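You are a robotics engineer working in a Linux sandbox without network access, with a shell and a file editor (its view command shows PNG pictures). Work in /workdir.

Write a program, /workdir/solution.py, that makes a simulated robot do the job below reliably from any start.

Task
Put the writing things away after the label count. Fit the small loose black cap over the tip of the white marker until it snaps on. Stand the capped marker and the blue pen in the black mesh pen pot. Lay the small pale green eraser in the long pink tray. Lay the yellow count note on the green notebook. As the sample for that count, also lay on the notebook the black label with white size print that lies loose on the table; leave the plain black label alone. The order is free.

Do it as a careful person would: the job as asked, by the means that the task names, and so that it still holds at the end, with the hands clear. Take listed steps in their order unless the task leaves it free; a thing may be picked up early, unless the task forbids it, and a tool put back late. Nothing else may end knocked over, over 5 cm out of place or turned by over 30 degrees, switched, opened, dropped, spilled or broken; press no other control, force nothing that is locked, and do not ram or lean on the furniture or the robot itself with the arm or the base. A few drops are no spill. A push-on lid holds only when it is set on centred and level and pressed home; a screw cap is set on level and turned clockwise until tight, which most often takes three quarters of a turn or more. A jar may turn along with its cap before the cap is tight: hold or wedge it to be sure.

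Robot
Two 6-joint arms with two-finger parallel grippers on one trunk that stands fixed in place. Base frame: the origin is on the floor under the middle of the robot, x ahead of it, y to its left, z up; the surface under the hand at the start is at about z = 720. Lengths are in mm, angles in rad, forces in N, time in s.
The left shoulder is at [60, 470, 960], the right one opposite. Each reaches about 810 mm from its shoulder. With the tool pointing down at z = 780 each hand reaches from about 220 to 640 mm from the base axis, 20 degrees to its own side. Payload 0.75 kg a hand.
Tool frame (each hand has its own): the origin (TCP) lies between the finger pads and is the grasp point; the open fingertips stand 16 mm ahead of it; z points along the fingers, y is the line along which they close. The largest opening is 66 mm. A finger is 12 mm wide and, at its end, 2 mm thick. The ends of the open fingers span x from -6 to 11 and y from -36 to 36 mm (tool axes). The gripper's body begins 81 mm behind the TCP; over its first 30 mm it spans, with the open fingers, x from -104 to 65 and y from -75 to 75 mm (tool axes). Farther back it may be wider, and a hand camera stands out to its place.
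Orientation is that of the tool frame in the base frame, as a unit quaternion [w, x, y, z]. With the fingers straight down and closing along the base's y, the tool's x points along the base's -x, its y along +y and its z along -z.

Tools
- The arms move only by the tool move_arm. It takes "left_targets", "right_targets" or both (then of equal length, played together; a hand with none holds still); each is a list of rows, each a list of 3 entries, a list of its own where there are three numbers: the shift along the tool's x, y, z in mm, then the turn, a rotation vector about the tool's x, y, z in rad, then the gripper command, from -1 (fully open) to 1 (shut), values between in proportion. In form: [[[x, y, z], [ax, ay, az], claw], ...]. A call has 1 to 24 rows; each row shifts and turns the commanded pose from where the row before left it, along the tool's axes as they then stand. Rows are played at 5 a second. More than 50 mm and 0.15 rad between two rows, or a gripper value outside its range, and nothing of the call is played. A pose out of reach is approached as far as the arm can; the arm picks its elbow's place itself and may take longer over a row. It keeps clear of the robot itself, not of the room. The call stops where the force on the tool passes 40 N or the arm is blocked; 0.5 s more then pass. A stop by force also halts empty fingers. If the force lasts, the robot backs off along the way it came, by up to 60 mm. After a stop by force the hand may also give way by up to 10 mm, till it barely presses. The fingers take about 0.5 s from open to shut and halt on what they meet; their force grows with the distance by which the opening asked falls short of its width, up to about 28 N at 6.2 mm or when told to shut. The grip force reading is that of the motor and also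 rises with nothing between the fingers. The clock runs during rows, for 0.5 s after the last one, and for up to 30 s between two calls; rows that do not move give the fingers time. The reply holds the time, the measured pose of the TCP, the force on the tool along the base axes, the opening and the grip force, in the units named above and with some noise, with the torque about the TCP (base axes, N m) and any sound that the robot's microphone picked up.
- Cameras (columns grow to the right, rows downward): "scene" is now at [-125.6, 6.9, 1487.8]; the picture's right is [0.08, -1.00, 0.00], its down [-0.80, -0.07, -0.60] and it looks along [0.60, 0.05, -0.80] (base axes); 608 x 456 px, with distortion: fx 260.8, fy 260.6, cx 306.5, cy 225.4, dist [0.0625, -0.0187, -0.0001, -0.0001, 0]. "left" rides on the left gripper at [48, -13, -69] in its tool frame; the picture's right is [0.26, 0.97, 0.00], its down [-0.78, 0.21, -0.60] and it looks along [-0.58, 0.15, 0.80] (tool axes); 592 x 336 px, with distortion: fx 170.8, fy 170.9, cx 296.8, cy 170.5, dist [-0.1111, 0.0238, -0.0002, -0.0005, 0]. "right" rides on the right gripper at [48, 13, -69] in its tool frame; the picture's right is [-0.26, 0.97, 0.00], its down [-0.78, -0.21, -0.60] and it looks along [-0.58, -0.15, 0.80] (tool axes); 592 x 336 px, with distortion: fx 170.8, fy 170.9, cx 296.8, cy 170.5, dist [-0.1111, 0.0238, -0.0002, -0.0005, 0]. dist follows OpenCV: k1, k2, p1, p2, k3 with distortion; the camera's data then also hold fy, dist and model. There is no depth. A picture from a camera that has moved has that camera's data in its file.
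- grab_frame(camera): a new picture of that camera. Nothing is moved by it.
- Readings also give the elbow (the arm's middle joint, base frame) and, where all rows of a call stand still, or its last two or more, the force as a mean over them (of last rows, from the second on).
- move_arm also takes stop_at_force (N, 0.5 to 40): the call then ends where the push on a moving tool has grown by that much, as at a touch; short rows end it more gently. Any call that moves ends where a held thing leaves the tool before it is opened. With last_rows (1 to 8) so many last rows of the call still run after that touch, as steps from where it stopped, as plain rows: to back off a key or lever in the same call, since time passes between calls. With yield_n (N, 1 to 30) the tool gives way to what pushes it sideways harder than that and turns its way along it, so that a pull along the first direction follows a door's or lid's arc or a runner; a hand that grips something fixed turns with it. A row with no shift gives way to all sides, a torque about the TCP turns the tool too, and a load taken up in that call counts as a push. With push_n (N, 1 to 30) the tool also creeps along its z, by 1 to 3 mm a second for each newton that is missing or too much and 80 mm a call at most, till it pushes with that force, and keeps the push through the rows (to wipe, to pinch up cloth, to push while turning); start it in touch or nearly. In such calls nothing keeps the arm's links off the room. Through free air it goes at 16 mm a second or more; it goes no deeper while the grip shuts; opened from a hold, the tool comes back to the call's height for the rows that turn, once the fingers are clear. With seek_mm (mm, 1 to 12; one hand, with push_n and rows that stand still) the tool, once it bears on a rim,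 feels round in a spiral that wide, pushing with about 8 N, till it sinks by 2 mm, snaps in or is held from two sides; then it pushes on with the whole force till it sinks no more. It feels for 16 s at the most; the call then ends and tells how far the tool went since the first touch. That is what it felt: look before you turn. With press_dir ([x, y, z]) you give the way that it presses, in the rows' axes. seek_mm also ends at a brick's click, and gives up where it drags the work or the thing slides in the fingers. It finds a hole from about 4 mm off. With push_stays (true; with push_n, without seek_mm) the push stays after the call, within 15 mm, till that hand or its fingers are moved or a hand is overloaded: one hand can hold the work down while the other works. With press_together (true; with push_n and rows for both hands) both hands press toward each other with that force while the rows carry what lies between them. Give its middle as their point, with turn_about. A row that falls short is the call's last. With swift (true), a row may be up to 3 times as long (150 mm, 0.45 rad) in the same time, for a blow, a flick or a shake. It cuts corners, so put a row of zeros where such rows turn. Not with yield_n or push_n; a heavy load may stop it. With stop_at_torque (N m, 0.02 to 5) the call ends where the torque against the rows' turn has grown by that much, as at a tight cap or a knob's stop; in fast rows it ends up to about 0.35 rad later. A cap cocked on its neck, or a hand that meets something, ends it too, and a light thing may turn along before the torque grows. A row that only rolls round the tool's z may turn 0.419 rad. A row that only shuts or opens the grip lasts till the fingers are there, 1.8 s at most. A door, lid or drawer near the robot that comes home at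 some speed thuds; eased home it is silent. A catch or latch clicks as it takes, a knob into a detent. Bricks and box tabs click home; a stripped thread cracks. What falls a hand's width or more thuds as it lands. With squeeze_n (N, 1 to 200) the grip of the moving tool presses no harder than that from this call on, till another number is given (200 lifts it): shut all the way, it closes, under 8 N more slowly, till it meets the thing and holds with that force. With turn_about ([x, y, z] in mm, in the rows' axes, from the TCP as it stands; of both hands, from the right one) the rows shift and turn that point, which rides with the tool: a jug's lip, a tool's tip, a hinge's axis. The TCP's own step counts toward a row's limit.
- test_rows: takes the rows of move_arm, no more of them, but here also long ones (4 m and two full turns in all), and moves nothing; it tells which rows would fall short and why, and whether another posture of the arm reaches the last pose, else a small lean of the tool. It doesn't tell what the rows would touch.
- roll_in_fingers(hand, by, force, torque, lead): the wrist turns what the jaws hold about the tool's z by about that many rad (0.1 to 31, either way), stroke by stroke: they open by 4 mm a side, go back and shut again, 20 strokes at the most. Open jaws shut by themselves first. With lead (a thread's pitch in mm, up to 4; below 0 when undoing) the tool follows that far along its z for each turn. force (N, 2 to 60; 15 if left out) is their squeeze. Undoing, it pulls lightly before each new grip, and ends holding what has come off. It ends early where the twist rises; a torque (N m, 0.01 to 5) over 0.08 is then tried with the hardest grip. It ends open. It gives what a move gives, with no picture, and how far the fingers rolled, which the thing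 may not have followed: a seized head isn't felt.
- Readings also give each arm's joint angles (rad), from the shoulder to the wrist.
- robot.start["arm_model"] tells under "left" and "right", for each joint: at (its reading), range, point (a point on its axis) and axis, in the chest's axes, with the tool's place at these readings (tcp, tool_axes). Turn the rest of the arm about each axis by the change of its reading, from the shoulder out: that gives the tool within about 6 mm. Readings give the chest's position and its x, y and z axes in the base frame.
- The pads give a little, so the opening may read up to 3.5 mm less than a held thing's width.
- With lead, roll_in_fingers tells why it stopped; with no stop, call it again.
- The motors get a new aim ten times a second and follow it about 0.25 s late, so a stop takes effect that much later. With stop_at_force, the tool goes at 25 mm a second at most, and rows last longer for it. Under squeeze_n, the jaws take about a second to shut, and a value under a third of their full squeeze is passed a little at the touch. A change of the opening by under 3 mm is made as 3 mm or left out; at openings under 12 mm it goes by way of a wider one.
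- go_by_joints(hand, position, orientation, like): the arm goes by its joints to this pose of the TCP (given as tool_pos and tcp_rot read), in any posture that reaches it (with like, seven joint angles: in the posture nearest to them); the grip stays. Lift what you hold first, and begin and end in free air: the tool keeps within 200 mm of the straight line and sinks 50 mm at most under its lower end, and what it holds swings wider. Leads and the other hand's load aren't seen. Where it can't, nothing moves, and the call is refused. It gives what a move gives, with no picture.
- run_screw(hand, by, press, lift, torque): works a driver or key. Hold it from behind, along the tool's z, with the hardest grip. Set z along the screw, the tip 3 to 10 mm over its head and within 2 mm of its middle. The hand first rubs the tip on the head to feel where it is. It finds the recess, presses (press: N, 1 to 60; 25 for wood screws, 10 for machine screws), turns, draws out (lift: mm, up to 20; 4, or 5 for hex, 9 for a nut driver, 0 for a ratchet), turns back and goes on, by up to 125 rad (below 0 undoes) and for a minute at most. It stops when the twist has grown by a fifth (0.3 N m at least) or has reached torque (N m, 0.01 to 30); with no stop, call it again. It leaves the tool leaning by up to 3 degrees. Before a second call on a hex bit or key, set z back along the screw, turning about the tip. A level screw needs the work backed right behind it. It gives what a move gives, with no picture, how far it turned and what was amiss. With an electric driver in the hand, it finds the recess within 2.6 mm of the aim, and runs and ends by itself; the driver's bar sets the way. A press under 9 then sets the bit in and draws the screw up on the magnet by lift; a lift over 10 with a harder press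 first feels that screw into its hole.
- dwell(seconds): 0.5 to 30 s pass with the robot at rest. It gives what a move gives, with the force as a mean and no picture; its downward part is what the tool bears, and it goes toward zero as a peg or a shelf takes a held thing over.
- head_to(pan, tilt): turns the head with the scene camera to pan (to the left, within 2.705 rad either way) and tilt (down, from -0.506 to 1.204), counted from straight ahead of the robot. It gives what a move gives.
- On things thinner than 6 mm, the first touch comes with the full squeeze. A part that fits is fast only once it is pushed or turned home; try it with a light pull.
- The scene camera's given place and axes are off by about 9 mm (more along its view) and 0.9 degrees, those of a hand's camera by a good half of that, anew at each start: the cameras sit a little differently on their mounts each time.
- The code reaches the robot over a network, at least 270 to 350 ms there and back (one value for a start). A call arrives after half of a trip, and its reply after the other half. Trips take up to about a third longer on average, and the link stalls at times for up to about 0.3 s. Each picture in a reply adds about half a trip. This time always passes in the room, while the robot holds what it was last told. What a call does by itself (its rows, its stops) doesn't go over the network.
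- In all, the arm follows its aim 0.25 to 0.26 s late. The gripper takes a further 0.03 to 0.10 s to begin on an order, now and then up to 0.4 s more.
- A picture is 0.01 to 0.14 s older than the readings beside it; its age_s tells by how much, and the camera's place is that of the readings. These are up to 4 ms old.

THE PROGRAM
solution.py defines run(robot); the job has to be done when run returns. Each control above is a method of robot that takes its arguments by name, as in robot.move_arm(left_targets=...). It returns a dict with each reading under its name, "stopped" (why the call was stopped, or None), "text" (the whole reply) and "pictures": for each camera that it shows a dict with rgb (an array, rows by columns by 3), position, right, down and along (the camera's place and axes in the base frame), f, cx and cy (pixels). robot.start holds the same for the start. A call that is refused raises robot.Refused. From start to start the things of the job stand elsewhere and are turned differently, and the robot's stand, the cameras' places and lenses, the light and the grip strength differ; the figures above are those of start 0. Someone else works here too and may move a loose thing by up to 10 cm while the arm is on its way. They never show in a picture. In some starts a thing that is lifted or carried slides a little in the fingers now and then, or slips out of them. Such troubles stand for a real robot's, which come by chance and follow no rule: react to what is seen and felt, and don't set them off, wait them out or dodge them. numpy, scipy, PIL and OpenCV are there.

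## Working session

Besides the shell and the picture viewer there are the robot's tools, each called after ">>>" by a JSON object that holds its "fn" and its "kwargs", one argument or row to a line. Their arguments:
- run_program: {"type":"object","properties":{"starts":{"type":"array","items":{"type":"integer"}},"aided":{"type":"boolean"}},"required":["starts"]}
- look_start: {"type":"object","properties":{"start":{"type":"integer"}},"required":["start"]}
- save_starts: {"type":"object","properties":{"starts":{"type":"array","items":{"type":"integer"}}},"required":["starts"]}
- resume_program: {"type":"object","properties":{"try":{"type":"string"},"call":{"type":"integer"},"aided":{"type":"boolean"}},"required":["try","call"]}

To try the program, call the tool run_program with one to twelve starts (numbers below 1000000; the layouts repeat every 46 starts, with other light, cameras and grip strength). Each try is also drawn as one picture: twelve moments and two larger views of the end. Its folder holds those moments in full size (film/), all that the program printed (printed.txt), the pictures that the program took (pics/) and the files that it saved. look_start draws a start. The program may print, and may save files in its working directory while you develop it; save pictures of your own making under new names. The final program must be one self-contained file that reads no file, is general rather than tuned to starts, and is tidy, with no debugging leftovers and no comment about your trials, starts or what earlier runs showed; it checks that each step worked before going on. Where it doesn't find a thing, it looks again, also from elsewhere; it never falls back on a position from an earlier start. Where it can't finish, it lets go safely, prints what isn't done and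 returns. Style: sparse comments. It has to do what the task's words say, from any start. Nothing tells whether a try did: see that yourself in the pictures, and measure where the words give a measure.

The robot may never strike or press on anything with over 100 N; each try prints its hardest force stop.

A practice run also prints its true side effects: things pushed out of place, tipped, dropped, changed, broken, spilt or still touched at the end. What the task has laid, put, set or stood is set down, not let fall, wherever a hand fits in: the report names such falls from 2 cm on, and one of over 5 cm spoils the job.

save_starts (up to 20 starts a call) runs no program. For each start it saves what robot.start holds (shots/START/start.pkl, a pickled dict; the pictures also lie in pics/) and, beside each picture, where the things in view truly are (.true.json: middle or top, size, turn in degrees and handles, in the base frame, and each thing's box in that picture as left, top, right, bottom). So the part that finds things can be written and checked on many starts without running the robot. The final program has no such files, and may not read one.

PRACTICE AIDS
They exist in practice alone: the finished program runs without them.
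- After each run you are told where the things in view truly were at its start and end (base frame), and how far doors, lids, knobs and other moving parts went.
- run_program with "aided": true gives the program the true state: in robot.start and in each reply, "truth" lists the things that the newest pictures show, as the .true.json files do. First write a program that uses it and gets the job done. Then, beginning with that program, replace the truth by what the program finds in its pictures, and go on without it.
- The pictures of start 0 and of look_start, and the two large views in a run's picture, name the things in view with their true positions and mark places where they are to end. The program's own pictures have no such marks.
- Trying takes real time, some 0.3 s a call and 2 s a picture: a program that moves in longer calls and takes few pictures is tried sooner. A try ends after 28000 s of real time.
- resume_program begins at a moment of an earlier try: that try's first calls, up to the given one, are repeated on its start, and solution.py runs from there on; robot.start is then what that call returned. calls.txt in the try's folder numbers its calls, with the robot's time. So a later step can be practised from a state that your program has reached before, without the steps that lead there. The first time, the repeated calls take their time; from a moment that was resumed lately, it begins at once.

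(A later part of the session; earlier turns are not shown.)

>>> {"fn": "run_program", "kwargs": {
  "starts": [0,1],
  "aided": true
}}

```text
start 0: the program ran to its end; ended at 279 s after 117 calls; force stops 0; side effects: none; picture: runs/014_start0/film.png
truly, at the start (base frame, mm): marker pen middle [464.0, -51.0, 727.0], turned -90.0 degrees; pen pot top [447.0, -298.0, 724.0], turned 97.0 degrees; pen middle [323.0, 41.0, 725.0], turned -172.0 degrees; eraser middle [372.0, -435.0, 723.0], turned 3.0 degrees; pen tray top [531.0, -348.0, 724.0], turned 89.0 degrees; count note middle [500.0, -40.0, 720.0], its own corners [[471.0, -27.0, 721.0], [486.0, -68.0, 720.0], [529.0, -53.0, 721.0], [515.0, -12.0, 721.0]], 100% lying open; notebook middle [412.0, 297.0, 726.0], turned 27.0 degrees; lone size label middle [460.0, -150.0, 721.0], its own corners [[446.0, -148.0, 721.0], [451.0, -161.0, 721.0], [474.0, -152.0, 721.0], [469.0, -139.0, 721.0]], 100% lying open; pen pot middle [447.0, -298.0, 769.0], turned 97.0 degrees; marker cap middle [339.0, -180.0, 736.0], turned -90.0 degrees; long pink tray middle [531.0, -348.0, 725.0], turned 89.0 degrees; xxxl size label middle [592.0, 82.0, 728.0], its own corners [[598.0, 94.0, 730.0], [586.0, 93.0, 725.0], [585.0, 70.0, 726.0], [598.0, 70.0, 733.0]], 100% lying open; tape tag middle [583.0, -140.0, 721.0], turned -72.0 degrees; square number 8 tub middle [650.0, 106.0, 756.0], turned -90.0 degrees; filled mailing bag middle [620.0, -513.0, 765.0]
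truly, at the end (base frame, mm): marker pen middle [445.0, -599.0, 727.0], turned 90.0 degrees; pen pot top [447.0, -298.0, 724.0], turned 97.0 degrees; pen middle [323.0, 41.0, 725.0], turned -172.0 degrees; eraser middle [372.0, -435.0, 723.0], turned 3.0 degrees; pen tray top [531.0, -348.0, 724.0], turned 89.0 degrees; count note middle [444.0, 56.0, 721.0], its own corners [[414.0, 66.0, 721.0], [433.0, 26.0, 721.0], [474.0, 46.0, 720.0], [455.0, 86.0, 720.0]], 100% lying open; notebook middle [412.0, 297.0, 726.0], turned 27.0 degrees; lone size label middle [316.0, -1.0, 722.0], its own corners [[302.0, 2.0, 721.0], [307.0, -12.0, 721.0], [329.0, -4.0, 721.0], [324.0, 10.0, 721.0]], 100% lying open; pen pot middle [447.0, -298.0, 769.0], turned 97.0 degrees; long pink tray middle [531.0, -348.0, 725.0], turned 89.0 degrees; marker cap middle [339.0, -180.0, 736.0], turned -90.0 degrees; filled mailing bag middle [620.0, -513.0, 765.0]; count slip middle [450.0, -700.0, 720.0], its own corners [[438.0, -692.0, 721.0], [444.0, -713.0, 721.0], [461.0, -709.0, 721.0], [456.0, -687.0, 721.0]], 100% lying open; tape tag middle [583.0, -140.0, 721.0], turned -72.0 degrees; xxxl size label middle [597.0, 143.0, 727.0], its own corners [[603.0, 156.0, 725.0], [589.0, 154.0, 725.0], [592.0, 130.0, 727.0], [606.0, 132.0, 728.0]], 100% lying open; xxxl size label middle [614.0, 156.0, 728.0], its own corners [[603.0, 165.0, 727.0], [600.0, 151.0, 728.0], [624.0, 147.0, 729.0], [627.0, 160.0, 728.0]], 100% lying open
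truly, parts that move: kitchen scale tare button slides from 0 (shut) to 2 (open) mm: -0 at the start, -0 to -0 on the way, -0 at the end
None r t 72.9 p [443.   60.9 723.1] err [ 11.  -10.3  -0.9] [-0.7 -0.4 -1.3] F [ -7.1 -20.5  17.4] w 17.3 0.2
goal [431.7  70.  720.3]
    note slid [441.0, 62.0, 721.0] edges [46.5 44.3 46.5 44.3] open 1.0 top 722.0 w 66.0 0.0
no way to slide the note
seen err [-0.2 -0.2 -0.7] 0.9838858311190198
 l t 105.7 p [441.   62.  719.4] err [-1.5  0.6 -2.6] [0.5 0.5 1.2] F [-14.3  16.4  11.6] w 52.1 0.9
    note shut [442.0, 62.0, 728.0] edges [45.4 34.9 45.9 37. ] open 0.88 top 737.0 w 34.1 2.3
    note lifted None [434.0, 51.0, 763.0] edges [45.6 33.8 45.3 35.5] open 0.86 top 772.0 w 33.4 0.1
    note down [443.0, 60.0, 732.0] edges [46.  34.1 45.9 34.8] open 0.87 top 741.0 w 33.4 0.2
    note free [444.0, 56.0, 721.0] edges [45.6 44.3 45.6 44.3] open 1.0 top 722.0 w 56.4 0.1
None r t 177.5 p [338.7 -92.  720.7] err [ 6.4 -1.8 -0.8] [ 0.  -0.5 -0.4] F [11.3 10.8  8.7] w 9.8 0.1
goal [331.7 -90.  720.3]
    label slid [335.0, -93.0, 721.0] edges [24.4 14.9 23.8 13.6] open 1.0 top 721.0 w 56.4 0.1
None r t 205.7 p [314.6   3.7 720.9] err [ 1.8 -6.6 -0.6] [-1.   0.5 -0.5] F [ -7.1 -17.4  16.3] w 10.1 0.1
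goal [311.7  10.  720.3]
    label slid [312.0, 6.0, 721.0] edges [23.4 13.6 24.4 13.9] open 1.0 top 721.0 w 56.4 0.1
seen err [ 1.2 -0.5 -0.7] 0.837617218165079
 l t 235.0 p [313.2   8.  719. ] err [-1.7  2.9 -3. ] [1.  0.5 0.2] F [  7.3 -13.6  11.2] w 32.2 0.0
    label shut [316.0, 8.0, 724.0] edges [12.6 13.9 12.6 13.9] open 0.86 top 728.0 w 15.4 1.7
    label lifted None [309.0, 0.0, 757.0] edges [12.6 13.6 12.6 13.6] open 0.81 top 761.0 w 14.6 0.2
    label down [315.0, -1.0, 729.0] edges [14.9 14.  14.9 14. ] open 0.86 top 733.0 w 16.6 0.1
    label free [316.0, -1.0, 722.0] edges [23.4 14.9 23.4 14.9] open 1.0 top 723.0 w 35.5 0.2

start 1: the program ran to its end; ended at 230 s after 116 calls; force stops 0; side effects: none; picture: runs/014_start1/film.png
truly, at the start (base frame, mm): marker pen middle [414.0, -1.0, 727.0], turned -90.0 degrees; pen middle [254.0, -47.0, 725.0], turned -36.0 degrees; eraser middle [288.0, -375.0, 723.0], turned -33.0 degrees; pen tray top [470.0, -281.0, 724.0], turned 84.0 degrees; count note middle [450.0, 10.0, 720.0], its own corners [[421.0, 23.0, 721.0], [436.0, -18.0, 720.0], [479.0, -3.0, 721.0], [465.0, 38.0, 721.0]], 100% lying open; notebook middle [293.0, 278.0, 726.0], turned -131.0 degrees; lone size label middle [410.0, -100.0, 721.0], its own corners [[396.0, -98.0, 721.0], [401.0, -111.0, 721.0], [424.0, -102.0, 721.0], [419.0, -89.0, 721.0]], 100% lying open; long pink tray middle [470.0, -281.0, 725.0], turned 84.0 degrees; xxxl size label middle [542.0, 132.0, 728.0], its own corners [[548.0, 144.0, 730.0], [536.0, 144.0, 725.0], [535.0, 120.0, 726.0], [548.0, 120.0, 733.0]], 100% lying open; xxxl size label middle [548.0, 124.0, 729.0], its own corners [[544.0, 137.0, 727.0], [557.0, 135.0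, 731.0], [553.0, 111.0, 731.0], [540.0, 113.0, 728.0]], 100% lying open; xxxl size label middle [556.0, 115.0, 727.0], its own corners [[565.0, 126.0, 728.0], [552.0, 128.0, 726.0], [547.0, 105.0, 726.0], [560.0, 102.0, 727.0]], 100% lying open; xxxl size label middle [550.0, 164.0, 729.0], its own corners [[559.0, 174.0, 730.0], [545.0, 177.0, 729.0], [541.0, 153.0, 728.0], [554.0, 151.0, 730.0]], 100% lying open; xxxl size label middle [569.0, 107.0, 730.0], its own corners [[580.0, 117.0, 730.0], [582.0, 103.0, 730.0], [559.0, 98.0, 729.0], [556.0, 112.0, 731.0]], 100% lying open; xxxl size label middle [561.0, 157.0, 732.0], its own corners [[548.0, 155.0, 733.0], [557.0, 144.0, 734.0], [575.0, 160.0, 730.0], [565.0, 171.0, 731.0]], 100% lying open; xxxl size label middle [571.0, 125.0, 730.0], its own corners [[580.0, 136.0, 729.0], [585.0, 123.0, 729.0], [563.0, 115.0, 732.0], [558.0, 128.0, 731.0]], 100% lying open; filled mailing bag middle [570.0, -463.0, 765.0]
truly, at the end (base frame, mm): marker pen middle [267.0, 276.0, 740.0], turned 92.0 degrees; pen pot top [291.0, -198.0, 724.0], turned 174.0 degrees; pen middle [254.0, -47.0, 725.0], turned -36.0 degrees; eraser middle [288.0, -375.0, 723.0], turned -33.0 degrees; pen tray top [470.0, -281.0, 724.0], turned 84.0 degrees; count note middle [453.0, 77.0, 721.0], its own corners [[422.0, 84.0, 720.0], [445.0, 47.0, 721.0], [484.0, 71.0, 721.0], [461.0, 108.0, 720.0]], 100% lying open; notebook middle [293.0, 278.0, 726.0], turned -131.0 degrees; lone size label middle [361.0, 6.0, 722.0], its own corners [[348.0, 9.0, 721.0], [353.0, -4.0, 721.0], [374.0, 4.0, 721.0], [369.0, 17.0, 721.0]], 100% lying open; long pink tray middle [470.0, -281.0, 725.0], turned 84.0 degrees; pen pot middle [291.0, -198.0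, 769.0], turned 174.0 degrees; filled mailing bag middle [570.0, -463.0, 765.0]; count slip middle [400.0, -650.0, 720.0], its own corners [[389.0, -642.0, 721.0], [394.0, -663.0, 721.0], [411.0, -658.0, 721.0], [406.0, -637.0, 721.0]], 100% lying open; marker cap middle [289.0, -130.0, 736.0], turned -90.0 degrees; xxxl size label middle [547.0, 193.0, 727.0], its own corners [[553.0, 206.0, 725.0], [539.0, 204.0, 725.0], [542.0, 180.0, 727.0], [556.0, 182.0, 728.0]], 100% lying open; xxxl size label middle [564.0, 206.0, 728.0], its own corners [[553.0, 215.0, 727.0], [550.0, 201.0, 728.0], [574.0, 197.0, 729.0], [577.0, 210.0, 728.0]], 100% lying open; xxxl size label middle [568.0, 202.0, 727.0], its own corners [[580.0, 195.0, 728.0], [568.0, 188.0, 727.0], [555.0, 208.0, 726.0], [567.0, 216.0, 726.0]], 100% lying open
None l t 64.9 p [453.9  50.1 722.9] err [0. 0. 0.] [0. 0. 0.] F [  9.7 -13.8   7.7] w 18.4 0.3
goal [444.5  70.  720.3]
    note slid [454.0, 83.0, 721.0] edges [45.3 44.3 45.3 44.3] open 1.0 top 722.0 w 40.0 0.1
None l t 91.6 p [447.6  72.7 719.7] err [0. 0. 0.] [0. 0. 0.] F [ 17.1 -16.9  -2.1] w 18.0 0.1
goal [444.5  70.  720.3]
    note slid [443.0, 76.0, 721.0] edges [46.2 44.3 45.3 44. ] open 1.0 top 722.0 w 40.0 0.1
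seen err [ 1.3  0.9 -0.7] 0.9853134022637289
 l t 108.2 p [448.6  72.4 719.3] err [-0.2  0.6 -2.7] [0.2 0.5 0.1] F [-9.9 10.2 13.3] w 51.8 0.0
    note shut [434.0, 70.0, 745.0] edges [46.2 42.2 46.3 33.9] open 0.82 top 758.0 w 31.0 2.7
    note lifted None [432.0, 72.0, 767.0] edges [45.9 42.2 46.  33.2] open 0.79 top 780.0 w 29.9 0.0
    note down [434.0, 69.0, 750.0] edges [44.9 41.  45.5 33.2] open 0.78 top 763.0 w 29.9 0.3
    note free [453.0, 77.0, 721.0] edges [45.8 43.6 45.8 43.6] open 1.0 top 723.0 w 56.2 0.1
None l t 155.8 p [379.5 -14.6 722.8] err [0. 0. 0.] [0. 0. 0.] F [  7.2 -12.6   2. ] w 10.1 0.0
goal [364.5  10.  720.3]
    label slid [373.0, -9.0, 721.0] edges [24.7 13.9 24.7 13.9] open 1.0 top 721.0 w 40.3 0.0
None l t 174.0 p [367.2   6.2 721.1] err [0. 0. 0.] [0. 0. 0.] F [ 10.7 -16.3   0.5] w 10.1 0.0
goal [364.5  10.  720.3]
    label slid [361.0, 9.0, 721.0] edges [24.4 13.9 24.4 13.9] open 1.0 top 721.0 w 40.3 0.0
seen err [ 2.1  2.6 -0.7] 0.7985257292795862
 l t 192.6 p [367.5   6.2 719.8] err [-0.1 -0.1 -2.2] [0.5 0.1 0. ] F [ 2.1 -2.6 14.4] w 32.0 0.1
    label shut [356.0, 8.0, 724.0] edges [12.6 13.9 12.6 13.9] open 0.86 top 728.0 w 15.5 4.4
    label lifted None [358.0, 8.0, 756.0] edges [12.1 13.9 12.1 13.9] open 0.76 top 760.0 w 14.0 0.0
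    label down [361.0, 7.0, 727.0] edges [11.7 13.9 11.7 13.9] open 0.81 top 731.0 w 14.0 0.0
    label free [361.0, 6.0, 722.0] edges [22.5 13.9 22.5 13.9] open 1.0 top 723.0 w 36.0 0.0
```

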